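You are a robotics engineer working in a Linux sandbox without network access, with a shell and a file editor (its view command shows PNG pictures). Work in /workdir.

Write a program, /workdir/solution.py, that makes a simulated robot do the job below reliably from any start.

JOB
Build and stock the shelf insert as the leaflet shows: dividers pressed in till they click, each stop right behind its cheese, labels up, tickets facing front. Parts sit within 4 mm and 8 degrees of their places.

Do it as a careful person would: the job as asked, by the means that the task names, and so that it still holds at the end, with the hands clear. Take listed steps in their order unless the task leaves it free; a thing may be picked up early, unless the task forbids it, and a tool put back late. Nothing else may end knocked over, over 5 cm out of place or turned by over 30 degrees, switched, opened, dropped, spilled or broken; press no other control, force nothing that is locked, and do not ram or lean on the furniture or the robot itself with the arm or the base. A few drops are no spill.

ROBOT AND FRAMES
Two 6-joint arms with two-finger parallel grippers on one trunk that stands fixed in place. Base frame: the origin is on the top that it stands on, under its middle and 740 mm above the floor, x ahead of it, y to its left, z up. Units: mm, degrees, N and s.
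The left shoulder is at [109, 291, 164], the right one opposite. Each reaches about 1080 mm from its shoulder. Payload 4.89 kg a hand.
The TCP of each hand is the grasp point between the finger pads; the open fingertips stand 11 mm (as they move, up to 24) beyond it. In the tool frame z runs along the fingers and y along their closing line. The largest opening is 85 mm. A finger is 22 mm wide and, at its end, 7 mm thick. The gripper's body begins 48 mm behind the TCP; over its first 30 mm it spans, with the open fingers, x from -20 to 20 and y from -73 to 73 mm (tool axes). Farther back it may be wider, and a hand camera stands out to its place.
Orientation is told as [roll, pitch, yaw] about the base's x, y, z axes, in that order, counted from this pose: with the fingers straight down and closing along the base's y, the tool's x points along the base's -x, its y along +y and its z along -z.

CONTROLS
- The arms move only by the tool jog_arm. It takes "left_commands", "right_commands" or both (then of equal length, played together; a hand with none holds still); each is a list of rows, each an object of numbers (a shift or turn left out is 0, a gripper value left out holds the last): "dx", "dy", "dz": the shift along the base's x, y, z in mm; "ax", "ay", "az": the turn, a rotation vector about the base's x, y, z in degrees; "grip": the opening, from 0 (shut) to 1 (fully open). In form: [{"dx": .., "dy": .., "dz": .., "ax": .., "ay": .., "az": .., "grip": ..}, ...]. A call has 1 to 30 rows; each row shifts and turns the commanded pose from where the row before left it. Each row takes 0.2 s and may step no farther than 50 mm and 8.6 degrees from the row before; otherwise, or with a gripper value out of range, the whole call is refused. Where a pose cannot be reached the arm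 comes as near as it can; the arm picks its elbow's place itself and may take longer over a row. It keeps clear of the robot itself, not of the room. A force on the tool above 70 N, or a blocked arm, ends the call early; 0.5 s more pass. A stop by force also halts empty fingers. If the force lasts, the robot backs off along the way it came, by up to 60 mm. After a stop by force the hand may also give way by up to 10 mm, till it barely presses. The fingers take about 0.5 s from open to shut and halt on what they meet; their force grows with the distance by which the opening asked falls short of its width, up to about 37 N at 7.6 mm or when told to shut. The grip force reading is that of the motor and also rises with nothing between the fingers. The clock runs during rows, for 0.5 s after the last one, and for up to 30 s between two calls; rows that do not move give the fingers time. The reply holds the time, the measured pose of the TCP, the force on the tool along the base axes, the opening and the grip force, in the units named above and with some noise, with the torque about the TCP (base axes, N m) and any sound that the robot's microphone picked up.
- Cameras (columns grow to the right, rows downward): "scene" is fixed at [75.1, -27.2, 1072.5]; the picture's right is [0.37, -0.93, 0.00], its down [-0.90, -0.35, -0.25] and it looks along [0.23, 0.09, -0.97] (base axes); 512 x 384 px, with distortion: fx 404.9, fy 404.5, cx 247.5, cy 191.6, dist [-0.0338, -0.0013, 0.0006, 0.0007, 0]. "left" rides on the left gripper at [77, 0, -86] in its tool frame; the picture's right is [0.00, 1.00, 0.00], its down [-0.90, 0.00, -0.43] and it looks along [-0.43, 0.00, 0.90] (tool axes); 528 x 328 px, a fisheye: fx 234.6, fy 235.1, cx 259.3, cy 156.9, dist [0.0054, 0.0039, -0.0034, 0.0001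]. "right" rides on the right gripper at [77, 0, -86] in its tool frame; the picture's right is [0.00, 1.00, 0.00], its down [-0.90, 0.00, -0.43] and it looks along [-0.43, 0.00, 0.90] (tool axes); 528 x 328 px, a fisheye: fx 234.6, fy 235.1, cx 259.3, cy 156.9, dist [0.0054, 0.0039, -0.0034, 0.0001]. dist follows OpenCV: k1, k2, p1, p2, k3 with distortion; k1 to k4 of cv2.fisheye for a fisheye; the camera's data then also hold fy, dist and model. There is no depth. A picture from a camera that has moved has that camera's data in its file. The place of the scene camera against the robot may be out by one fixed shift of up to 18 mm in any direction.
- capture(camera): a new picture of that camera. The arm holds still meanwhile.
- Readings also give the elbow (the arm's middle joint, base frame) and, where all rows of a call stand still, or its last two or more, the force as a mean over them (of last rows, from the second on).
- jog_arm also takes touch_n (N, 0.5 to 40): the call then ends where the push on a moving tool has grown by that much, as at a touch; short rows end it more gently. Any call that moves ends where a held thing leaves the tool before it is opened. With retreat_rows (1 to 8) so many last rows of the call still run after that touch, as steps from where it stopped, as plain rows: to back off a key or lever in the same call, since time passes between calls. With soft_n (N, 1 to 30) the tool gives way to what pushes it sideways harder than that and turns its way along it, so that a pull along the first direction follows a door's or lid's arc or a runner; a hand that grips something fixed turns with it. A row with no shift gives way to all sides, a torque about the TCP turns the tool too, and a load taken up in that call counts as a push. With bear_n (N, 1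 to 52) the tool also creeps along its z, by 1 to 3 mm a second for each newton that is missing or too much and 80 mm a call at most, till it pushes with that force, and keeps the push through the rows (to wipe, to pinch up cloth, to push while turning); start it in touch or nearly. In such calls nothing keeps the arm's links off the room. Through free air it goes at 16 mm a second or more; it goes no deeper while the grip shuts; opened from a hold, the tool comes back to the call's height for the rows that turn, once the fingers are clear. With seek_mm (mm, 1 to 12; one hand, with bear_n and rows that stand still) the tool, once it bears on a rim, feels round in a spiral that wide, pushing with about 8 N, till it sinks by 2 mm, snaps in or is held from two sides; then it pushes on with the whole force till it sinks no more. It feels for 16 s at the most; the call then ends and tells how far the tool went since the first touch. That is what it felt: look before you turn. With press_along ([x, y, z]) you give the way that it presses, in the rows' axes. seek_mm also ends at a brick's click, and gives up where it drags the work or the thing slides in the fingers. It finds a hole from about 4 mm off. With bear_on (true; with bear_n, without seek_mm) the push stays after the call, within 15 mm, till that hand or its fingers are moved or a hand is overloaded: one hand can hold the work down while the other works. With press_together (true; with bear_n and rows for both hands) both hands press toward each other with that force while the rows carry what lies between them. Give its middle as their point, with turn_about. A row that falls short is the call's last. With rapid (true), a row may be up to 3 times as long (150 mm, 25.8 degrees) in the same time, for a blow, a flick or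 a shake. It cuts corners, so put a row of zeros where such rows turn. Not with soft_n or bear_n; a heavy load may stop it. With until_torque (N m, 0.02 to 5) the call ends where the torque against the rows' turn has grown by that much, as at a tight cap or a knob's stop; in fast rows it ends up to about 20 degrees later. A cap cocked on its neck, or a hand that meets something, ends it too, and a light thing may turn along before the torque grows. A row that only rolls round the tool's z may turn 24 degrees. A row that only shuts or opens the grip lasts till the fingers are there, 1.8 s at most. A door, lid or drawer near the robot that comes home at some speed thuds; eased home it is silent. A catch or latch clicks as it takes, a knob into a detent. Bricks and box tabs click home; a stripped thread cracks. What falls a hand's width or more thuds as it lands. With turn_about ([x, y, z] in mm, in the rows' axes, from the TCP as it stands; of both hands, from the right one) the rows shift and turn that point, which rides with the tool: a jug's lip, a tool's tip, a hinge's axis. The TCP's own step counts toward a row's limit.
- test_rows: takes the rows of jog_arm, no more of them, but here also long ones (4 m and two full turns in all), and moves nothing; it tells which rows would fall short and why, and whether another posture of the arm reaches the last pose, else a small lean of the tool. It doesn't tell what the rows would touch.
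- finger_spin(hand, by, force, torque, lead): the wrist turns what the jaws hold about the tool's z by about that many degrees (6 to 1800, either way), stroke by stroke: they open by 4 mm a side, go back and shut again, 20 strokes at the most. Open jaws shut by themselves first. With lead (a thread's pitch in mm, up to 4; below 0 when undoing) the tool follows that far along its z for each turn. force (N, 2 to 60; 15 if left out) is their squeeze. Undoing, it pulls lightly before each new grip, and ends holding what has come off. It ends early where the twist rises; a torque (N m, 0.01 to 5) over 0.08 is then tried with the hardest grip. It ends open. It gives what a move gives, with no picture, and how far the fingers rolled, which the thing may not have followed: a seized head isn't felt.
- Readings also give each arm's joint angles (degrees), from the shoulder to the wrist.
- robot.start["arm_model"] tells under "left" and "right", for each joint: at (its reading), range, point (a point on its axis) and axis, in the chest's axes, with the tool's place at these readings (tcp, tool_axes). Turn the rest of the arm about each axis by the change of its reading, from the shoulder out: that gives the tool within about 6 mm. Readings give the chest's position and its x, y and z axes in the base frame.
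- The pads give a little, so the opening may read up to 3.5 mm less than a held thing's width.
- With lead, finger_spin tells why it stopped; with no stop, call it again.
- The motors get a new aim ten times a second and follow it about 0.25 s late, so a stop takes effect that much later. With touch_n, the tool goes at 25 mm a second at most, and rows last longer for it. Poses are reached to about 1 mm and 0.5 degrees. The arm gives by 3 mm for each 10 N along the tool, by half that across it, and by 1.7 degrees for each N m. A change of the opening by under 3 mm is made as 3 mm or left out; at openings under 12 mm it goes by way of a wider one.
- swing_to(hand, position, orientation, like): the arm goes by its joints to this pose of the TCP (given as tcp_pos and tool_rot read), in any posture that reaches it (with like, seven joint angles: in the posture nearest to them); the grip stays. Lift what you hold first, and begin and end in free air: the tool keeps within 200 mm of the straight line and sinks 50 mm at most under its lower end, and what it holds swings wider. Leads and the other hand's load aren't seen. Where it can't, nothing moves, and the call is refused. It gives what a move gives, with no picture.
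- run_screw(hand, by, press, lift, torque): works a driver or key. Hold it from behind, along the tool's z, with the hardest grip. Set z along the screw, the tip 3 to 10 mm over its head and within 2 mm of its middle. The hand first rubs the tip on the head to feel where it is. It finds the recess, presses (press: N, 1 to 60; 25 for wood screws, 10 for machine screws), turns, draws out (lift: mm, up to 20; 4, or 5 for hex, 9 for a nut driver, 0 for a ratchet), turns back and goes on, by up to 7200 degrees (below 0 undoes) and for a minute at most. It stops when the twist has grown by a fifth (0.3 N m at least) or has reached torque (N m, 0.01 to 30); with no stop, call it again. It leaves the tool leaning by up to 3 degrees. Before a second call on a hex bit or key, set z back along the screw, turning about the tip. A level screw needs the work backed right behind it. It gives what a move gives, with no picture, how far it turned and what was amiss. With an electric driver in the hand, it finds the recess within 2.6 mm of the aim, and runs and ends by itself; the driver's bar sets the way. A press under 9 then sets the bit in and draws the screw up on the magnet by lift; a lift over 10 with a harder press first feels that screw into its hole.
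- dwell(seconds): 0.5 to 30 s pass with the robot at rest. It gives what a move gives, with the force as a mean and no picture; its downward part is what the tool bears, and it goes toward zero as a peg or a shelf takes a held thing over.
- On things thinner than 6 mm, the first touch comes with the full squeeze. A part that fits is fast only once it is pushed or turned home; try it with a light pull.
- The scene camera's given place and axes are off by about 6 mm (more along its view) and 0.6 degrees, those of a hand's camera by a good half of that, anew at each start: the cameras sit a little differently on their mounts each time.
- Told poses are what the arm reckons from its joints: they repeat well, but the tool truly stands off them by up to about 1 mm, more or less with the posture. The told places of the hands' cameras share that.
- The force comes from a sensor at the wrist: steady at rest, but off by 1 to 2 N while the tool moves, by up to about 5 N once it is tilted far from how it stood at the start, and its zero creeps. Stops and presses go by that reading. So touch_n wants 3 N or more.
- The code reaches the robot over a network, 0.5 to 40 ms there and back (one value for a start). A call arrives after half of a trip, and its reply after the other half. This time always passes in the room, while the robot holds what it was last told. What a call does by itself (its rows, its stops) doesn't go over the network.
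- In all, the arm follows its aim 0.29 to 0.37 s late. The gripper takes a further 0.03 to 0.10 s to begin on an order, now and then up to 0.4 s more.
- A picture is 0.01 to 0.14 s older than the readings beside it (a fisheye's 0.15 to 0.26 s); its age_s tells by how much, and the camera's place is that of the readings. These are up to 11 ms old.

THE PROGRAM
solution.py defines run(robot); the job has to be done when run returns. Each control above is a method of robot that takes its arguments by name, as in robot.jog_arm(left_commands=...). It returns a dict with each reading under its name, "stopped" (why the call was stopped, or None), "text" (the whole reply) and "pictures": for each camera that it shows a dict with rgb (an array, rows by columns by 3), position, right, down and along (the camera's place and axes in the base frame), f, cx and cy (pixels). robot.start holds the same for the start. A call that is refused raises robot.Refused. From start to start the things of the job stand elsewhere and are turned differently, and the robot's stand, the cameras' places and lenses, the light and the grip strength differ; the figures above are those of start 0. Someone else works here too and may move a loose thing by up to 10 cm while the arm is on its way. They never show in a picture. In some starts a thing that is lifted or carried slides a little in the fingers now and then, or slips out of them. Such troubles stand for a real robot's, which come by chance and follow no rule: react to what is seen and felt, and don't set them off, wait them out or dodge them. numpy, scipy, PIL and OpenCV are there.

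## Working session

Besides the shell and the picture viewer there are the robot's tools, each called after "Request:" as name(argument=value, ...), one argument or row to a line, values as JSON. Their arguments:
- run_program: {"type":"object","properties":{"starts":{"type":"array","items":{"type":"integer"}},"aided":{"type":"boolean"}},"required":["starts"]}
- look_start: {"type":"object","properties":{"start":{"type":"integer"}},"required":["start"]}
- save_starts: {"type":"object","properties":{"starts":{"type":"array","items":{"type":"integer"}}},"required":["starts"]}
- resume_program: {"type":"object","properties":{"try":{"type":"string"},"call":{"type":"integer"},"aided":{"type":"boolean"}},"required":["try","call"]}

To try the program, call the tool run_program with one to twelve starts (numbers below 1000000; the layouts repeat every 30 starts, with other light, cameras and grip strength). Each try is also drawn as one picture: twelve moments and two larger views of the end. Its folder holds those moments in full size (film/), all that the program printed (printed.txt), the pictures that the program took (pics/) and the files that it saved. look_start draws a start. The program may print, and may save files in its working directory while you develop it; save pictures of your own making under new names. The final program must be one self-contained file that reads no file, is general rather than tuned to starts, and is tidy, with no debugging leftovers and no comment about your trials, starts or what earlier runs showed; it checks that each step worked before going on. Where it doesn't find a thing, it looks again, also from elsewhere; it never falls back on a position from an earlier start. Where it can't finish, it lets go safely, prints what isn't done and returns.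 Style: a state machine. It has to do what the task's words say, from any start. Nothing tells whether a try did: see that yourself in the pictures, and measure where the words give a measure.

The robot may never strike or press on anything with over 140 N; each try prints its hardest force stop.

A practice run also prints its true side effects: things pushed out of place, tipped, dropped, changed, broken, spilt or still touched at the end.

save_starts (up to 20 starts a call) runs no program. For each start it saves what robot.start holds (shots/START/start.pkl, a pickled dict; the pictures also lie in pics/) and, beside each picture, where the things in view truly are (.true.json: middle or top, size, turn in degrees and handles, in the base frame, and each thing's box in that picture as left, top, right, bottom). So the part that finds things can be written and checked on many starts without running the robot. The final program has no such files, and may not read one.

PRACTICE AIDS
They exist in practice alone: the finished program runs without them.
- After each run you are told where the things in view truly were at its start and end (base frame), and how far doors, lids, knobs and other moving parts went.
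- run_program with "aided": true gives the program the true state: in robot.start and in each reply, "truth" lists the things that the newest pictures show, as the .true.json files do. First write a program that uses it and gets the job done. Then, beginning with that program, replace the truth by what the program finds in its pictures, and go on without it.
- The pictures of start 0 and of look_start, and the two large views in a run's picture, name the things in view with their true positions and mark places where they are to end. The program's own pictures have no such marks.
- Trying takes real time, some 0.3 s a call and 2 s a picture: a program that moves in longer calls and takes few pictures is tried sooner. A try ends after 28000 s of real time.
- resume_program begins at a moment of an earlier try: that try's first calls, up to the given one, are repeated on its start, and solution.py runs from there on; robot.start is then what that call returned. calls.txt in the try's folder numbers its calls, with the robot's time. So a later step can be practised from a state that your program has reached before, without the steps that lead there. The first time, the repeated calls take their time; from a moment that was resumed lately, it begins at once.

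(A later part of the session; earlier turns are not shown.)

```bash
cd /workdir; cat dev/vision.py
```

```text
import contextlib
import enum
import itertools
from collections import Counter, namedtuple

import cv2
import numpy as np
from scipy.spatial.transform import Rotation

# ---------------------------------------------------------------- geometry

EYE = np.eye(3)
UP = EYE[2]
AXES = np.vstack([EYE, -EYE])


def vec(*values):
    return np.array(values, float)


def unit(v):
    return v / (np.linalg.norm(v, axis=-1, keepdims=True) + 1e-12)


def turn(yaw, pitch=0.0, roll=0.0):
    """A turn about the vertical, then about the turned y axis, then about the turned x axis."""
    return Rotation.from_euler("ZYX", [yaw, pitch, roll], degrees=True).as_matrix()


def spin(rotvec):
    return Rotation.from_rotvec(rotvec, degrees=True).as_matrix()


def rotvec(axes):
    return Rotation.from_matrix(axes).as_rotvec(degrees=True)


def swing(a, b):
    """The shortest turn that takes one direction to another."""
    normal = np.cross(a, b)
    return spin(unit(normal) * np.degrees(np.arctan2(np.linalg.norm(normal), a @ b)))


def wrap(angle, period=360.0):
    return (angle + period / 2) % period - period / 2


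def bearing(v):
    return np.degrees(np.arctan2(v[1], v[0]))


class Pose(namedtuple("Pose", "origin axes")):
    """A frame: its origin, and its axes as columns."""

    def __matmul__(self, other):
        return Pose(self.origin + self.axes @ other.origin, self.axes @ other.axes)

    def __invert__(self):
        return Pose(-self.origin @ self.axes, self.axes.T)

    def at(self, x, y, z):
        return self.origin + self.axes @ vec(x, y, z)

    def shifted(self, shift):
        return Pose(self.origin + shift, self.axes)

    @property
    def yaw(self):
        return wrap(bearing(self.axes[:, 1]) - 90)

    @property
    def tilt(self):
        return np.degrees(np.arccos(np.clip(self.axes[2, 2], -1, 1)))


def pose(x=0.0, y=0.0, z=0.0, yaw=0.0, pitch=0.0, roll=0.0):
    return Pose(vec(x, y, z), turn(yaw, pitch, roll))


# ------------------------------------------------------------------ models

# Brightness, redness and yellowness of a face that looks up, as steps from the table's wood.
COLOURS = {
    "wood": (0.0, 0.0, 0.0), "deck": (-0.75, -0.3, -0.34), "slot": (-1.6, -0.29, -0.35),
    "lip": (0.08, 0.0, 0.56), "rack": (-0.19, -0.32, -0.34), "paper": (0.3, -0.24, -0.27),
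    "divider": (0.34, -0.28, -0.31), "stop": (-0.25, -0.9, -0.66), "ink": (-1.0, -0.25, -0.28),
    "colby": (0.09, 0.25, 0.43), "colby label": (-0.5, 0.62, -0.08), "colby ticket": (0.04, 0.28, 0.1),
    "havarti": (0.4, -0.17, -0.1), "havarti label": (-0.2, -0.76, -0.62), "havarti ticket": (0.12, -0.57, -0.5),
    "pesto": (0.06, -0.42, 0.23), "pesto label": (-0.4, -0.7, 0.0), "pesto ticket": (0.0, -0.72, 0.02),
}
SHADE = vec(-0.48, 0.06, 0.05)
GLARE = vec(0.6, -0.27, -0.3)
COLOUR_SPREAD = vec(0.28, 0.13, 0.16)

DECK_TOP, SLOT_FLOOR = 18.0, 6.5
LANE_YS, DIVIDER_YS = (-64.0, 0.0, 64.0), (-96.0, -32.0, 32.0, 96.0)
LIP_BACK, DIVIDER_X, TICKET_X, STOP_XS = -50.6, 11.0, -74.0, (4.0, 29.0, 54.0)
CHEESE_LENGTH = {"pesto": 46.0, "havarti": 96.0, "colby": 71.0}
CHEESE_ROUNDING = {"pesto": 1.2, "havarti": 0.6, "colby": 1.5}
DIVIDER_SEATS = [pose(0, y, 6) for y in (-57, -19, 19, 57)]
STOP_SEATS = [pose(26, y, 6, -90) for y in (-68, 0, 68)]
TICKET_SEATS = [pose(-26, y, 6, -90) for y in (-68, 0, 68)]
SHEET, PLAN_Y, PLAN_PITCH = pose(-96, 0, 0, 0, -63), -126.0, 37.0
HALF_TURN, FULL_TURN = np.arange(0, 180, 7.5), np.arange(0, 360, 7.5)
TABLE_TOP = (vec(-50, -700), vec(770, 480))

# A box without a colour only hides what lies behind it.
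Box = namedtuple("Box", "pose half colour")


def box(x, y, size_x, size_y, foot, top, colour):
    return Box(pose(x, y, (foot + top) / 2), vec(size_x, size_y, top - foot) / 2, colour)


def decal(x, y, size_x, size_y, z, colour):
    return box(x, y, size_x, size_y, z, z + 0.02, colour)


def moved(boxes, by):
    return [b._replace(pose=by @ b.pose) for b in boxes]


TABLE = box(*np.mean(TABLE_TOP, 0), *np.ptp(TABLE_TOP, axis=0), -20, 0, "wood")
MAST = box(0, 0, 110, 110, 0, 1000, None)


def outline(boxes, spacing=10.0):
    return edge_points(boxes, spacing)[0]


def distance(points, boxes):
    """The least distance from each point to the boxes."""
    return np.min([np.linalg.norm(np.maximum(np.abs((points - b.pose.origin) @ b.pose.axes) - b.half, 0), axis=1)
                   for b in boxes], 0)


def gap(some, others):
    return min(distance(outline(some, 4.0), others).min(), distance(outline(others, 4.0), some).min())


class Thing:
    """A rigid set of boxes, its origin under its middle. It stands free or rides on a rack, the deck or a hand."""

    def __init__(self, name, boxes, yaws=FULL_TURN):
        self.name, self.boxes, self.yaws = name, boxes, yaws
        self.carrier = self.local = None

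    @property
    def pose(self):
        """Where it is; None while that is not known."""
        if self.carrier is None:
            return self.local
        return None if self.carrier.pose is None else self.carrier.pose @ self.local

    def put(self, local, carrier=None):
        self.local, self.carrier = local, carrier

    def placed(self):
        return [] if self.pose is None else moved(self.boxes, self.pose)


def deck_boxes():
    boxes = [box(0, 0, 176, 216, 0, DECK_TOP, "deck")]
    for y in DIVIDER_YS:
        boxes.append(decal(DIVIDER_X, y, 131.7, 5.4, DECK_TOP, "slot"))
    for y in LANE_YS:
        boxes.append(box(LIP_BACK - 2, y, 4, 51.5, DECK_TOP, DECK_TOP + 8, "lip"))
        boxes.append(decal(TICKET_X, y, 4.4, 51.7, DECK_TOP, "slot"))
        boxes += [decal(x, y, 7.4, 31.7, DECK_TOP, "slot") for x in STOP_XS]
    return boxes


def leaflet_boxes():
    """The leaning sheet, with the dark plan view in its lower right corner."""
    return moved([box(148, 0, 297, 420, -3, 0, "paper"), decal(70, PLAN_Y, 106, 126, 0, "ink")], SHEET)


def finger_reach(opening):
    """How far the fingertips stand beyond the TCP."""
    return np.interp(opening, [0, 20, 40, 54, 70, 85], [24, 23.7, 22, 20, 16.3, 11])


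def gripper_boxes(opening):
    """The hand about its TCP: x points away from the camera, z from the fingers to the wrist."""
    tip, side = -finger_reach(opening), opening / 2
    boxes = [box(0, 0, 44, 150, 50, 140, None)]
    for sign in (-1, 1):
        boxes.append(box(0, sign * (side + 7), 24, 15, tip - 1, tip + 42, None))
        boxes.append(box(0, sign * (side + 22), 34, 44, tip + 36, 50, None))
    return boxes


def hand_boxes(opening):
    """The room that the fingers, the hand, its camera and the wrist take up."""
    tip, side = -finger_reach(opening), opening / 2
    boxes = [box(0, 0, 40, 146, 48, 78, None), box(-72, 0, 56, 50, 70, 125, None),
             box(0, 0, 90, 100, 78, 180, None), box(0, 0, 130, 130, 180, 320, None)]
    for sign in (-1, 1):
        boxes.append(box(0, sign * (side + 3.5), 22, 7, tip, tip + 6, None))
        boxes.append(box(0, sign * (side + 6.5), 22, 13, tip + 6, tip + 42, None))
        boxes.append(box(0, sign * (side + 16), 36, 30, tip + 42, 48, None))
    return boxes


def cast(eye, rays, boxes):
    """For each ray: the distance to the first box, its index (-1: none) and the face's upness."""
    depth, index, up = np.full(len(rays), np.inf), np.full(len(rays), -1), np.ones(len(rays))
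    for i, b in enumerate(boxes):
        start, way = (eye - b.pose.origin) @ b.pose.axes, rays @ b.pose.axes + 1e-12
        middle, span = -start / way, b.half / np.abs(way)
        enter = middle - span
        near = enter.max(1)
        hit = (near <= (middle + span).min(1)) & (near > 0) & (near < depth)
        depth[hit], index[hit], up[hit] = near[hit], i, np.abs(b.pose.axes[2])[enter[hit].argmax(1)]
    return depth, index, up


def shades(eye, rays, boxes):
    """The colour that each ray should meet; not a number where it is unknown."""
    _, index, up = cast(eye, rays, boxes)
    palette = np.array([COLOURS.get(b.colour, (np.nan,) * 3) for b in boxes] + [COLOURS["wood"]])
    return palette[index] + SHADE * (1 - up[:, None]) ** 2


def edge_points(boxes, spacing):
    """Points along the edges of the boxes, and the edges' directions."""
    points, ways = [], []
    for b in boxes:
        for axis in range(3):
            count = int(2 * b.half[axis] / spacing + 0.5)
            others = [k for k in range(3) if k != axis]
            signs = [(-1, 1) if b.half[k] > 0.1 else (1,) for k in others]
            for corner in itertools.product(*signs):
                local = np.zeros((count, 3))
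                local[:, others] = b.half[others] * corner
                local[:, axis] = np.linspace(-1, 1, count + 2)[1:-1] * b.half[axis]
                points.append(b.pose.origin + local @ b.pose.axes.T)
                ways.append(np.tile(b.pose.axes[:, axis], (count, 1)))
    return np.vstack(points), np.vstack(ways)


# ------------------------------------------------------------------ seeing

class Camera:
    """What is learnt about a hand's camera: its offset from the told pose, and the colour it gives wood."""

    def __init__(self):
        self.mount, self.wood = np.zeros(6), np.zeros(3)

    def balance(self, views):
        table = np.stack(np.meshgrid(np.arange(120, 520, 10.0), np.arange(-500, 400, 10.0), 0), -1).reshape(-1, 3)
        self.wood = self.wood + np.median(np.vstack([v.colours(table[v.sees(table)]) for v in views]), 0)


class View:
    """A hand camera's picture as brightness, redness and yellowness, which a colour cast only shifts."""

    def __init__(self, picture, camera, gripper):
        self.picture, self.camera, self.gripper = picture, camera, gripper
        self.told_axes = np.array([picture["right"], picture["down"], picture["along"]], float).T
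        rgb = cv2.GaussianBlur(np.asarray(picture["rgb"], np.float32), (0, 0), 0.6)
        r, g, b = np.moveaxis(np.log(rgb + 12), -1, 0)
        self.image = np.stack([0.3 * r + 0.5 * g + 0.2 * b, 1.6 * (r - g), 1.2 * (g - b)], -1)

    @property
    def eye(self):
        return self.picture["position"] + self.told_axes @ self.camera.mount[:3]

    @property
    def axes(self):
        return self.told_axes @ spin(self.camera.mount[3:])

    def project(self, points):
        p, k = self.picture, self.picture["dist"]
        q = (points - self.eye) @ self.axes
        radius = np.hypot(q[..., 0], q[..., 1]) + 1e-9
        angle = np.minimum(np.arctan2(radius, q[..., 2]), 1.6)
        bent = angle * np.polyval([k[3], k[2], k[1], k[0], 1], angle ** 2) / radius
        return np.stack([p["cx"] + p["f"] * bent * q[..., 0], p["cy"] + p["fy"] * bent * q[..., 1]], -1)

    def rays(self, pixels):
        p, k = self.picture, self.picture["dist"]
        flat = (pixels - vec(p["cx"], p["cy"])) / vec(p["f"], p["fy"])
        angles = np.linspace(0, 1.4, 100)
        bent = angles * np.polyval([k[3], k[2], k[1], k[0], 1], angles ** 2)
        angle = np.interp(np.linalg.norm(flat, axis=1), bent, angles)[:, None]
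        return np.c_[unit(flat) * np.sin(angle), np.cos(angle)] @ self.axes.T

    def inside(self, pixels, margin=3):
        rows, columns = self.image.shape[:2]
        u, v = pixels[..., 0], pixels[..., 1]
        return ((np.hypot(u - self.picture["cx"], v - self.picture["cy"]) < 1.06 * self.picture["f"] - margin)
                & (u > margin) & (u < columns - 1 - margin) & (v > margin) & (v < rows - 1 - margin))

    def sample(self, pixels):
        pixels = pixels.astype(np.float32)
        return cv2.remap(self.image, pixels[..., 0], pixels[..., 1], cv2.INTER_CUBIC,
                         borderMode=cv2.BORDER_REPLICATE) - self.camera.wood

    def colours(self, points):
        u, v = np.rint(self.project(points)).astype(int).T
        return self.image[v, u] - self.camera.wood

    def sees(self, points, boxes=()):
        """Which of the points lie in the picture, behind neither the gripper nor the boxes."""
        seen = self.inside(self.project(points))
        rays = points[seen] - self.eye
        seen[seen] = cast(self.eye, unit(rays), [*boxes, *self.gripper])[0] > np.linalg.norm(rays, axis=1) - 1.0
        return seen


def likeness(colours, wanted):
    """How like a colour is to the wanted one, which glare may have washed out in part."""
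    error, wash = (colours - wanted) / COLOUR_SPREAD, (GLARE - wanted) / COLOUR_SPREAD
    part = np.clip(np.sum(error * wash, -1) / np.sum(wash ** 2, -1), 0, 0.55)
    return (1 - 0.5 * part) * np.exp(-0.5 * np.sum((error - part[..., None] * wash) ** 2, -1))


def woodiness(colours):
    return np.exp(-0.5 * np.sum((colours / vec(0.6, 0.09, 0.11)) ** 2, -1))


Edges = namedtuple("Edges", "points normals contrast")


def expected_edges(view, boxes, scene, spacing):
    """The edge points of `boxes` that the view should show, with the colour step across each."""
    points, ways = edge_points(boxes, spacing)
    seen = view.sees(points, [*boxes, *scene])
    points, ways = points[seen], ways[seen]
    rays = points - view.eye
    across = unit(np.cross(rays, ways)) * np.linalg.norm(rays, axis=1)[:, None] / view.picture["f"]
    before, after = (shades(view.eye, unit(rays + sign * across), [*boxes, *scene, *view.gripper]) for sign in (-1, 1))
    contrast = np.nan_to_num(after - before)
    pixels = view.project(points)
    normals = unit((view.project(points + ways) - pixels)[:, ::-1] * vec(-1, 1))
    normals *= np.sign(np.sum((view.project(points + across) - pixels) * normals, 1))[:, None]
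    end_on = np.linalg.norm(np.cross(unit(rays), ways), axis=1) < 0.15
    keep = (np.linalg.norm(contrast, axis=1) > 0.2) & ~end_on
    return Edges(points[keep], normals[keep], contrast[keep])


def find_edges(view, edges, reach):
    """How far, in pixels along its normal, each edge lies from its expected place; and its weight."""
    steps = np.arange(-reach - 1, reach + 1.01, 0.5)
    lines = view.project(edges.points)[:, None] + steps[:, None] * edges.normals[:, None]
    size = np.linalg.norm(edges.contrast, axis=1)
    profile = np.einsum("nsc,nc->ns", view.sample(lines), unit(edges.contrast))
    slope = (profile[:, 2:] - profile[:, :-2]) * view.inside(lines[:, 1:-1], 1)
    before, here, after = slope[:, :-2], slope[:, 1:-1], slope[:, 2:]
    steps = steps[2:-2]
    strength = np.where((here > before) & (here >= after), here, 0) / np.minimum(size, 0.8)[:, None]
    best = (np.minimum(strength, 0.4) * np.exp(-0.5 * (steps / reach) ** 2)).argmax(1)
    n = np.arange(len(best))
    bend = np.minimum(before[n, best] - 2 * here[n, best] + after[n, best], -1e-9)
    offset = steps[best] + 0.25 * np.clip((before[n, best] - after[n, best]) / bend, -1, 1)
    return offset, np.clip((strength[n, best] - 0.05) / 0.1, 0, 1)


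def small_move(points, frame, way):
    """How points move for 1 mm along (ways 0 to 2) or 1 degree about (3 to 5) one of a frame's axes."""
    if way < 3:
        return np.broadcast_to(frame.axes[:, way], points.shape)
    return np.cross(np.radians(frame.axes[:, way - 3]), points - frame.origin)


ON_TABLE, ANY_WAY = (0, 1, 5), (0, 1, 2, 3, 4, 5)
Match = namedtuple("Match", "pose share count")


def fit(boxes, guess, views, scene=(), free=ON_TABLE, reaches=(6, 4, 3, 2, 2), spacing=3.0, calibrate=False):
    """Moves boxes in their `free` ways (and the camera's mount) till their edges lie on those of the pictures."""
    agreed = np.zeros(1)
    for reach in reaches:
        slopes, offsets, weights, slacks = [], [], [], []
        for view in views:
            edges = expected_edges(view, moved(boxes, guess), scene, spacing)
            if len(edges.points) == 0:
                continue
            moves = [small_move(edges.points, guess, way) for way in free]
            if calibrate:
                moves += [-small_move(edges.points, Pose(view.eye, view.axes), way) for way in range(6)]
            shifts = view.project(edges.points + 0.1 * np.array(moves)) - view.project(edges.points)
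            slopes.append(np.sum(shifts * edges.normals, 2).T / 0.1)
            offset, weight = find_edges(view, edges, reach)
            offsets.append(offset)
            weights.append(weight)
            slacks.append(0.6 + 0.5 * view.picture["f"] / np.linalg.norm(edges.points - view.eye, axis=1))
        if not slopes:
            return Match(guess, 0.0, 0)
        slope, offset, weight, slack = map(np.concatenate, (slopes, offsets, weights, slacks))
        step = np.zeros(slope.shape[1])
        for scale in reach * vec(0.6, 0.45, 0.35, 0.35):
            w = weight / (1 + ((offset - slope @ step) / (scale * slack)) ** 2) ** 2
            step = np.linalg.solve(slope.T @ (slope * w[:, None]) + 0.3 * np.eye(len(step)), slope.T @ (w * offset))
        twist = np.zeros(6)
        twist[list(free)] = step[:len(free)]
        guess = guess @ Pose(twist[:3], spin(twist[3:]))
        if calibrate:
            views[0].camera.mount += step[len(free):]
        agreed = weight * (np.abs(offset - slope @ step) < slack)
    return Match(guess, float(agreed.mean()), len(agreed))


def tint(boxes, views, scene=()):
    """How well the pictures show the boxes' colours where they should, from 0 to 1."""
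    inside = np.random.default_rng(0).uniform(-0.85, 0.85, (60, 3))
    points = np.vstack([b.pose.origin + (inside * b.half) @ b.pose.axes.T for b in boxes])
    scores = [np.zeros(1)]
    for view in views:
        rays = unit(points - view.eye)
        index = cast(view.eye, rays, [*boxes, *scene, *view.gripper])[1]
        seen = (index >= 0) & (index < len(boxes)) & view.inside(view.project(points))
        scores.append(likeness(view.colours(points[seen]), shades(view.eye, rays[seen], boxes)))
    return float(np.nanmean(np.concatenate(scores)))


CELL = 4.0


def guesses(boxes, yaws, views, scene, area, count):
    """The poses on the table at which the boxes' top faces best explain the colours in the views."""
    radius = CELL * (np.linalg.norm(outline(boxes)[:, :2], axis=1).max() // CELL + 4)
    local = np.stack(np.meshgrid(*[np.arange(-radius, radius + 1, CELL)] * 2, indexing="ij"), -1)
    eyes = np.c_[local.reshape(-1, 2), np.full(local[..., 0].size, 1000.0)]
    depth, index, _ = cast(eyes, np.tile(-UP, (len(eyes), 1)), boxes)
    height = np.round(1000 - np.minimum(depth, 1000)).reshape(local.shape[:2])
    index = index.reshape(local.shape[:2])
    rim = (cv2.dilate(np.uint8(index >= 0), np.ones((7, 7))) > 0) & (index < 0)
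    colour = np.array([b.colour or "" for b in boxes] + [""])[index]
    layers = [(rim, "wood", 0.0)]
    for name, level in sorted(set(zip(colour[colour != ""], height[colour != ""] // 40))):
        mask = (colour == name) & (height // 40 == level)
        layers.append((mask, name, height[mask].mean()))

    grid = np.stack(np.meshgrid(*[np.arange(a, b, CELL) for a, b in zip(area[0] - radius, area[1] + radius)],
                                indexing="ij"), -1)
    maps, solid = [], [b for b in scene if np.sort(b.half)[1] > 20 and b.half.min() > 0.1]
    for _, name, z in layers:
        points = np.c_[grid.reshape(-1, 2), np.full(grid[..., 0].size, z)]
        alike, looks = np.zeros((len(views), len(points))), np.full(len(points), 0.3)
        for view, row in zip(views, alike):
            seen = view.sees(points, solid)
            colours = view.colours(points[seen])
            wood = woodiness(colours)
            row[seen] = wood if name == "wood" else likeness(colours, COLOURS[name]) * (1 - wood)
            looks += seen
        merged = 0.6 + 0.4 * alike.max(0) if name == "wood" else alike.sum(0) / looks
        maps.append(np.float32(merged.reshape(grid.shape[:2])))

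    scores = np.zeros((len(yaws), *grid.shape[:2]), np.float32)
    for yaw, score in zip(yaws, scores):
        warp = cv2.getRotationMatrix2D((radius / CELL,) * 2, yaw, 1)
        around, *within = (cv2.filter2D(layer, -1, cv2.warpAffine(np.float32(mask), warp, mask.shape))
                           / mask.sum() ** 0.5 for (mask, _, _), layer in zip(layers, maps))
        score[:] = around * sum(within)
    scores *= np.all((grid >= area[0]) & (grid <= area[1]), -1)
    found = []
    for _ in range(count):
        k, i, j = np.unravel_index(scores.argmax(), scores.shape)
        found.append(pose(*grid[i, j], 0, yaws[k]))
        alike = np.abs(wrap(yaws - yaws[k], yaws[-1] + 7.5 if yaws[0] == 0 else 360)) < 40
        scores[alike[:, None, None] & (np.linalg.norm(grid - grid[i, j], axis=-1) < 0.7 * radius)] = 0
    return found


def search(boxes, yaws, views, scene, area):
    """The best match for boxes that stand upright anywhere in an area of the table."""
    matches = [fit(boxes, guess, views, scene, reaches=(9, 6, 4, 2), spacing=5.0)
               for guess in guesses(boxes, yaws, views, scene, area, 6)]
    best = max(matches, key=lambda m: m.share * tint(moved(boxes, m.pose), views, scene) * m.count / (m.count + 30))
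    return fit(boxes, best.pose, views, scene, reaches=(3, 2, 2))


class Evidence:
    """Where a view shows a lost part's colours (up to 1) and where it shows the known scene (down to -1)."""

    def __init__(self, view, part, scene):
        self.view = view
        colours = view.image[::2, ::2] - view.camera.wood
        shape = colours.shape[:2]
        pixels = 2.0 * np.indices(shape).reshape(2, -1)[::-1].T
        boxes = [TABLE, MAST, *scene, *view.gripper]
        depth, index, up = (a.reshape(shape) for a in cast(view.eye, view.rays(pixels), boxes))
        names = np.array([b.colour or "" for b in boxes] + [""])[index]
        known = np.zeros(shape)
        for name in set(names.flat) - {""}:
            for level in np.unique(np.round(up[names == name])):
                near = cv2.dilate(np.uint8((names == name) & (np.round(up) == level)), np.ones((5, 5))) > 0
                alike = (woodiness(colours[near]) if name == "wood"
                         else likeness(colours[near], COLOURS[name] + SHADE * (1 - level)))
                known[near] = np.maximum(known[near], alike)
        wanted = np.max([likeness(colours, COLOURS[b.colour] + SHADE * shade)
                         for b in part.boxes for shade in (0, 0.5, 1)], 0)
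        vote = np.sqrt(wanted) * (1 - known) - known * (1 - wanted)
        vote *= ~np.isin(names, ("", "paper", "ink")) & view.inside(pixels, 6).reshape(shape)
        self.votes, self.depth = cv2.GaussianBlur(vote, (0, 0), 0.8), depth

    def at(self, points):
        pixels = np.rint(self.view.project(points) / 2).astype(int)
        u, v = (np.clip(pixels[..., i], 0, self.votes.shape[1 - i] - 1) for i in (0, 1))
        return self.votes[v, u] * (np.linalg.norm(points - self.view.eye, axis=-1) < self.depth[v, u] + 4)


def face_points(boxes, spacing):
    """Points over the faces of the boxes, and each one's share of its face's area, along the normal."""
    points, areas = [], []
    for b, normal in itertools.product([b for b in boxes if b.half.min() > 0.1], AXES):
        counts = np.where(normal, 1, np.ceil(2 * b.half / spacing)).astype(int)
        cells = np.stack(np.meshgrid(*[(np.arange(n) + 0.5) * 2 / n - 1 for n in counts]), -1).reshape(-1, 3)
        points.append(b.pose.origin + ((cells + normal) * b.half) @ b.pose.axes.T)
        areas.append(np.tile(b.pose.axes @ normal * np.prod(np.where(normal, 1, 2 * b.half / counts)), (len(cells), 1)))
    return np.vstack(points), np.vstack(areas)


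def support(part, middles, axes, evidence):
    """How much of the part the evidence bears out, for many poses at once."""
    points, areas = face_points(part.boxes, np.sort(part.size)[1:].prod() ** 0.5 / 5.5)
    points = middles[:, None] + (points - part.middle) @ axes.transpose(0, 2, 1)
    areas = areas @ axes.transpose(0, 2, 1) / np.sort(part.size)[1:].prod()
    seen = sum(e.at(points) * np.maximum(np.sum(areas * unit(e.view.eye - points), -1), 0) for e in evidence)
    return seen.sum(1) / len(evidence) + 0.05 * np.minimum(points[..., 2].min(1) + 2, 0)


def tumbled_guesses(part, evidence, area, spots=4, tries=6):
    """Poses, turned in any way, that the evidence bears out best: random searches from the likeliest spots."""
    rng = np.random.default_rng(0)
    heights = np.arange(2, 90, 12.0) + np.min(part.size) / 4
    grid = np.stack(np.meshgrid(*[np.arange(a, b, 6.0) for a, b in zip(*area)], heights, indexing="ij"), -1)
    votes = cv2.GaussianBlur(sum(e.at(grid) for e in evidence), (0, 0), 1.5)
    seeds = []
    for _ in range(spots):
        seeds += [grid[np.unravel_index(votes.argmax(), votes.shape)]] * tries
        votes[np.linalg.norm((grid - seeds[-1])[..., :2], axis=-1) < 35] = -np.inf
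    count, rows = len(seeds), np.arange(len(seeds))
    middles = np.array(seeds)
    axes = np.array([swing(AXES[i], UP) for i in (1, 1, 1, 0, 2, 2)] * spots)
    for shift, lean, yaw in zip(np.geomspace(14, 1.2, 16), np.geomspace(30, 2, 16), np.geomspace(120, 2, 16)):
        size = rng.uniform(0, 1.3, (count, 40, 1)) * (np.arange(40) > 0)[:, None]
        turns = rng.normal(size=(count, 40, 3)) * size * vec(lean, lean, yaw)
        turns[:, ::2, :2] = 0
        new_middles = middles[:, None] + rng.normal(size=(count, 40, 3)) * size * shift
        new_axes = spin(turns.reshape(-1, 3)).reshape(count, 40, 3, 3) @ axes[:, None]
        scores = support(part, new_middles.reshape(-1, 3), new_axes.reshape(-1, 3, 3), evidence).reshape(count, 40)
        best = scores.argmax(1)
        middles, axes = new_middles[rows, best], new_axes[rows, best]
    return [Pose(middles[i] - axes[i] @ part.middle, axes[i]) for i in np.argsort(-scores.max(1))]


def rested(part, place, scene):
    """The pose set down on what lies just below it, and levelled if the part then lies flat on that."""
    upmost = max(AXES @ place.axes.T, key=lambda axis: axis[2])
    level = place @ part.about_middle(place.axes.T @ swing(upmost, UP) @ place.axes)
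    for candidate in (level, place) if upmost[2] > 0.995 else (place,):
        points = outline(moved(part.boxes, candidate), 3.0)
        fall = cast(points + 3 * UP, np.tile(-UP, (len(points), 1)), [TABLE, *scene])[0].min() - 3
        if -1.5 < fall < 4.5:
            return candidate.shifted(-fall * UP)
    return place


def locate(part, views, scene, area):
    """The best match for a part that may lie in any way, and how well the pictures bear it out."""
    evidence = [Evidence(view, part, scene) for view in views]

    def borne_out(match):
        colour = support(part, match.pose.at(*part.middle)[None], match.pose.axes[None], evidence)[0]
        return match.share * max(colour, 0) ** 0.5

    def refined(guess, reaches):
        about_middle = Pose(part.middle, EYE)
        match = fit(moved(part.boxes, ~about_middle), guess @ about_middle, views, scene, ANY_WAY, reaches)
        return match._replace(pose=match.pose @ ~about_middle)

    best = max((refined(g, (8, 5, 3, 2)) for g in tumbled_guesses(part, evidence, area)[:8]), key=borne_out)
    best = max((refined(best.pose @ way, (8, 6, 4, 3, 2, 2)) for way in part.lookalikes()),
               key=lambda match: part.marks(match, views, scene))
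    return best._replace(pose=rested(part, best.pose, scene)), borne_out(best)
```

```bash
cd /workdir; cat dev/parts.py; cat dev/arm.py
```

```text
# --------------------------------------------------------------- the parts

MAX_OPENING, WIDEST_GRASP = 85.0, 75.0

# `hand` is the hand's pose in the part's frame, and `rest` the part's direction that is to point up if it is put
# aside. `steps` counts how often the part must be taken anew before it can go in.
Grasp = namedtuple("Grasp", "hand width opening steps cost rest")


class Part(Thing):
    """A thing to go into the deck: x runs along it, and y is the way that the fingers close on it."""

    def __init__(self, name, boxes, size):
        super().__init__(name, boxes, HALF_TURN)
        self.size = vec(*size)
        self.middle = self.size * UP / 2
        self.target = None

    def about_middle(self, axes):
        return Pose(self.middle - axes @ self.middle, axes)

    def lookalikes(self):
        """The turns that leave the part's outline about the same."""
        return [self.about_middle(axes) for axes in (EYE, turn(180), turn(0, 180), turn(0, 0, 180))]

    def marks(self, match, views, scene):
        """How well the pictures show the part to lie this way round."""
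        return match.share * tint(moved(self.boxes, match.pose), views, scene)

    def is_at(self, place, target):
        error = ~target @ place
        angle = min(np.linalg.norm(rotvec(error.axes @ turn(yaw))) for yaw in (0, 180))
        return np.linalg.norm(error.at(*self.middle) - self.middle) < 3.2 and angle < 4

    def pinch(self, up, across, depth, offset, spare, steps, cost, rest=UP):
        """The grasp with the fingertips `depth` below the part's highest point along `up`."""
        side, width = np.cross(across, up), np.abs(across) @ self.size
        tip = self.middle + up * (np.abs(up) @ self.size / 2 - depth) + side * offset
        hand = Pose(tip + up * finger_reach(width), np.c_[side, across, up])
        return Grasp(hand, width, min(width + spare, MAX_OPENING), steps, cost, rest)

    def squared(self, held):
        """The part's pose in a hand once the fingers have lined it up between them."""
        across = max(AXES @ held.axes.T, key=lambda axis: axis[1])
        axes = swing(across, EYE[1]) @ held.axes
        return Pose(held.at(*self.middle) * vec(1, 0, 1) - axes @ self.middle, axes)


class Plate(Part):
    def __init__(self, name, size, boxes=None):
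        super().__init__(name, boxes or [box(0, 0, size[0], size[1], 0, size[2], name)], size)

    def grasps(self, steps):
        """By its faces at the top edge; else by faces or edges so that the other hand can take it, or else anyhow."""
        for across, up in itertools.product(AXES, AXES):
            by_faces, on_top = across[1] != 0, up[2] == 1
            if across @ up or not (by_faces or up[1]) or np.abs(across) @ self.size > WIDEST_GRASP:
                continue
            extent, breadth = np.abs(up) @ self.size, np.abs(np.cross(across, up)) @ self.size
            depths = (min(25, extent - 22), 12) if by_faces else (extent + 7, extent + 1.5)
            offsets = [x for x in (0, -13, 13, -30, 30, -45, 45) if abs(x) < breadth / 2 - 7]
            for (worse, depth), offset in itertools.product(enumerate(depths), offsets):
                grasp = self.pinch(up, across, depth, offset, 17 if by_faces else 12, steps,
                                   1.5 * worse + abs(offset) / 10, unit(up + across) if by_faces else up)
                if by_faces and on_top and abs(offset) < 15:
                    if steps == 0:
                        yield grasp
                elif steps == 2 or (steps == 1 and any(self.second_grasps(grasp.hand, grasp.opening))):
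                    yield grasp

    def second_grasps(self, hand, opening):
        """The grasps at the top edge that a second hand can take while this one holds the plate."""
        if abs(hand.axes[2, 2]) < 0.5:
            first = moved(hand_boxes(opening), hand)
            yield from (g for g in sorted(self.grasps(0), key=lambda g: g.cost)
                        if gap(first, moved(hand_boxes(g.opening), g.hand)) > 4)


class Divider(Plate):
    def __init__(self):
        super().__init__("divider", (130, 4.7, 46))

    def rounding(self, place, corner, views, scene):
        """How much of a corner is cut off: 0 for an unseen one, less for a sharp one."""
        inward = unit(np.sign(self.middle - corner))
        line = corner + np.r_[-4, np.arange(0.4, 3, 0.5), 8][:, None] * inward
        cuts, weights = [0.0], [0.3]
        for view in views:
            faces = [place.origin + (line + vec(0, y, 0)) @ place.axes.T for y in (-1.8, 1.8)]
            if view.sees(np.vstack(faces)[[1, -2]], scene).all():
                colours = view.sample(view.project(np.array(faces)))
                outside, contrast = colours[:, 0].mean(0), colours[:, -1].mean(0) - colours[:, 0].mean(0)
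                cover = np.clip((colours[:, 1:-1] - outside) @ contrast / (contrast @ contrast + 1e-6), 0, 1)
                cuts.append(0.7 - cover.min(0).mean())
                weights.append(min(1.0, contrast @ contrast / 0.2))
        return np.average(cuts, weights=weights)

    def marks(self, match, views, scene):
        """The top corners are rounded, the one at the back the most."""
        x, _, z = self.size * vec(0.5, 0, 1)
        corners = ((vec(x, 0, z), 1.3), (vec(-x, 0, z), 0.7), (vec(x, 0, 0), -1), (vec(-x, 0, 0), -1))
        return sum(weight * self.rounding(match.pose, corner, views, scene) for corner, weight in corners)


class Stop(Plate):
    def __init__(self):
        super().__init__("stop", (50, 6.4, 68), [box(0, 0, 50, 6.4, 12, 68, "stop"), box(0, 0, 30, 6.4, 0, 12, "stop")])


class Ticket(Plate):
    """Its front, which looks along -y, has the name at the top, the price below that and a blank foot."""

    def __init__(self, cheese):
        super().__init__(cheese + " ticket", (50, 3.3, 42))

    def marks(self, match, views, scene):
        """Above 0 where the print shows the right way up; 0 where the front is out of sight."""
        x, z = (a.ravel() for a in np.meshgrid(np.arange(-17, 18.0), np.arange(3, 40.0)))
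        weight = 1.0 * (((z > 14) & (z < 26)) | (z > 32)) - 2.0 * (z < 10)
        points = match.pose.origin + np.c_[x, np.full_like(x, -self.size[1] / 2), z] @ match.pose.axes.T
        scores = []
        for view in views:
            seen = view.sees(points, scene)
            if seen.mean() > 0.4 and unit(view.eye - points.mean(0)) @ match.pose.axes[:, 1] < -0.3:
                brightness = view.colours(points[seen])[:, 0]
                scores.append(np.mean(weight[seen] * (np.percentile(brightness, 70) - brightness)) - 0.025)
        return float(np.mean(scores)) if scores else 0.0

    def is_at(self, place, target):
        return super().is_at(place, target) and place.axes[:, 1] @ target.axes[:, 1] > 0


class Cheese(Part):
    def __init__(self, name):
        size = length, width, height = CHEESE_LENGTH[name], 53.0, 60.0
        inset = 2 * CHEESE_ROUNDING[name]
        super().__init__(name, [box(0, 0, length - inset, width - inset, 0, height - 1, name),
                                decal(0, 0, 0.76 * length - 2.6, 32.3, height, name + " label")], size)

    def lookalikes(self):
        return [self.about_middle(swing(UP, axis) @ turn(yaw) if axis[2] >= 0 else turn(yaw, 180))
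                for axis in AXES for yaw in (0, 90)]

    def quarter_turns(self, up):
        """How often the cheese must be turned over from lying with this direction up."""
        if up[2] == 1:
            return 0
        return 1 if up[0] or (up[1] and self.size[0] < WIDEST_GRASP) else 2

    def grasps(self, steps):
        """From above across its width; else at a slant, to put it aside with its label nearer to the top."""
        for across in AXES[np.abs(AXES) @ self.size < WIDEST_GRASP]:
            if steps == 0 and across[1]:
                for cost, (depth, spare) in enumerate(((19, 18), (10, 18), (10, 6), (5.5, 5))):
                    yield self.pinch(UP, across, depth, 0, spare, 0, 2 * cost)
            for angle in range(0, 360, 15):
                up = spin(across * angle) @ np.roll(across, 1)
                rest = min(AXES[AXES @ up > 0.7], key=self.quarter_turns)
                if steps == 1 + self.quarter_turns(rest):
                    extent = np.abs(up) @ self.size / 2
                    for cost, (short, spare) in enumerate(((0, 16), (11, 16), (20, 8))):
                        yield self.pinch(up, across, extent - short, 0, spare, steps, 2 * cost, rest)


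# ------------------------------------------------------------------ moving

ROW_SHIFT, ROW_TURN, ROWS_PER_CALL = 45.0, 8.0, 30
WRIST_OFFSET, WRIST_RANGE = 133.0, 166.0
STILL = {"dz": 0.0}


class Arm:
    """One arm. Its poses have z up the fingers and y along their closing line."""

    def __init__(self, robot, side):
        self.robot, self.side, self.sign = robot, side, 1 if side == "left" else -1
        self.base = vec(*robot.start["arm_model"][side]["point"][0][:2], 0)
        self.camera, self.reply = Camera(), robot.start
        self.aim, self.clicks = self.pose, 0

    def reading(self, name):
        return self.reply[f"{self.side}_{name}"]

    @property
    def pose(self):
        return Pose(vec(*self.reading("tcp_pos")), turn(*self.reading("tool_rot")[::-1]))

    @property
    def opening(self):
        return float(self.reading("width"))

    def heading(self, angle, radius):
        """The hand's yaw with the wrist in mid range."""
        return angle + self.sign * np.degrees(np.arcsin(min(1.0, WRIST_OFFSET / radius)))

    def polar(self, hand):
        """A pose as angle, radius and height about the arm's base, wrist angle and lean."""
        offset = hand.origin - self.base
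        angle, radius = wrap(bearing(offset) - self.sign * 20) + self.sign * 20, np.hypot(*offset[:2])
        wrist = wrap(hand.yaw - self.heading(angle, radius))
        return vec(angle, radius, offset[2], wrist, *rotvec(turn(-hand.yaw) @ hand.axes))

    def unpolar(self, angle, radius, z, wrist=0.0, *lean):
        return Pose(self.base + turn(angle) @ vec(radius, 0, z),
                    turn(self.heading(angle, radius) + wrist) @ spin(lean or np.zeros(3)))

    def arc(self, start, goal, step=0.9):
        """Poses along a way round the arm's base that never winds the wrist past its ends."""
        a, b = self.polar(start), self.polar(goal)
        length = np.linalg.norm([np.radians(b[0] - a[0]) * max(a[1], b[1]), *(b - a)[1:3]])
        swing = np.linalg.norm([b[0] + b[3] - a[0] - a[3], *(b - a)[4:]])
        count = int(max(length / ROW_SHIFT, swing / ROW_TURN) / step) + 1
        return [self.unpolar(*p) for p in np.linspace(a, b, count + 1)[1:]]

    def rows(self, poses, longest=ROW_SHIFT, widest=ROW_TURN):
        rows = []
        for start, goal in zip([self.aim, *poses], poses):
            twist = np.r_[goal.origin - start.origin, rotvec(goal.axes @ start.axes.T)]
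            count = int(max(np.linalg.norm(twist[:3]) / longest, np.linalg.norm(twist[3:]) / widest)) + 1
            rows += [dict(zip(("dx", "dy", "dz", "ax", "ay", "az"), (twist / count).tolist())) for _ in range(count)]
        return rows

    def within(self, hand):
        """A rough test of reach that needs no question to the robot."""
        wrist = hand.at(0, 0, 250) - self.base
        return 180 < np.hypot(*wrist[:2]) < 900 and abs(self.polar(hand)[3]) < WRIST_RANGE

    def can_travel(self, goal, *further):
        if not self.within(goal):
            return False
        rows = self.rows(self.arc(self.aim, goal, step=3.0) + list(further), 4000.0, 170.0)
        return "fall short" not in self.robot.test_rows(**{f"{self.side}_commands": rows})["text"]

    def jog(self, rows, **options):
        self.reply = self.robot.jog_arm(**{f"{self.side}_commands": rows}, **options)
        self.clicks += "snap" in self.reply["text"]
        return self.reply["stopped"]

    def move(self, *poses, opening=None, step=ROW_SHIFT, **options):
        """Goes straight from pose to pose; tells whether the hand got there."""
        rows = self.rows(poses, step) + [STILL] * 2
        if opening is not None:
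            rows[0]["grip"] = float(np.clip(opening / MAX_OPENING, 0, 1))
        stopped = any(self.jog(rows[i:i + ROWS_PER_CALL], **options) for i in range(0, len(rows), ROWS_PER_CALL))
        arrived = not stopped and np.linalg.norm(self.pose.origin - poses[-1].origin) < 4
        self.aim = poses[-1] if arrived else self.pose
        return arrived

    def travel(self, goal, opening=None):
        return self.move(*self.arc(self.aim, goal), opening=opening)

    def unpark(self):
        return self.travel(self.unpolar(-self.sign * 10, 420, 350))

    def park(self):
        """Swings up and round to the side, out of the other arm's way."""
        angle, radius, _, wrist = self.polar(self.aim)[:4]
        for goal in ((angle, min(radius, 480), 330, wrist), (self.sign * 10, 420, 350), (self.sign * 140, 520, 330)):
            self.travel(self.unpolar(*goal), MAX_OPENING)

    def press(self, force):
        self.jog([STILL] * 4, bear_n=force)
        self.aim = self.pose

    def grip(self, opening):
        self.jog([{"grip": float(np.clip(opening / MAX_OPENING, 0, 1))}, STILL, STILL])

    def look(self):
        picture = self.robot.capture(camera=self.side)["pictures"][self.side]
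        return View(picture, self.camera, moved(gripper_boxes(self.opening), self.pose))
```

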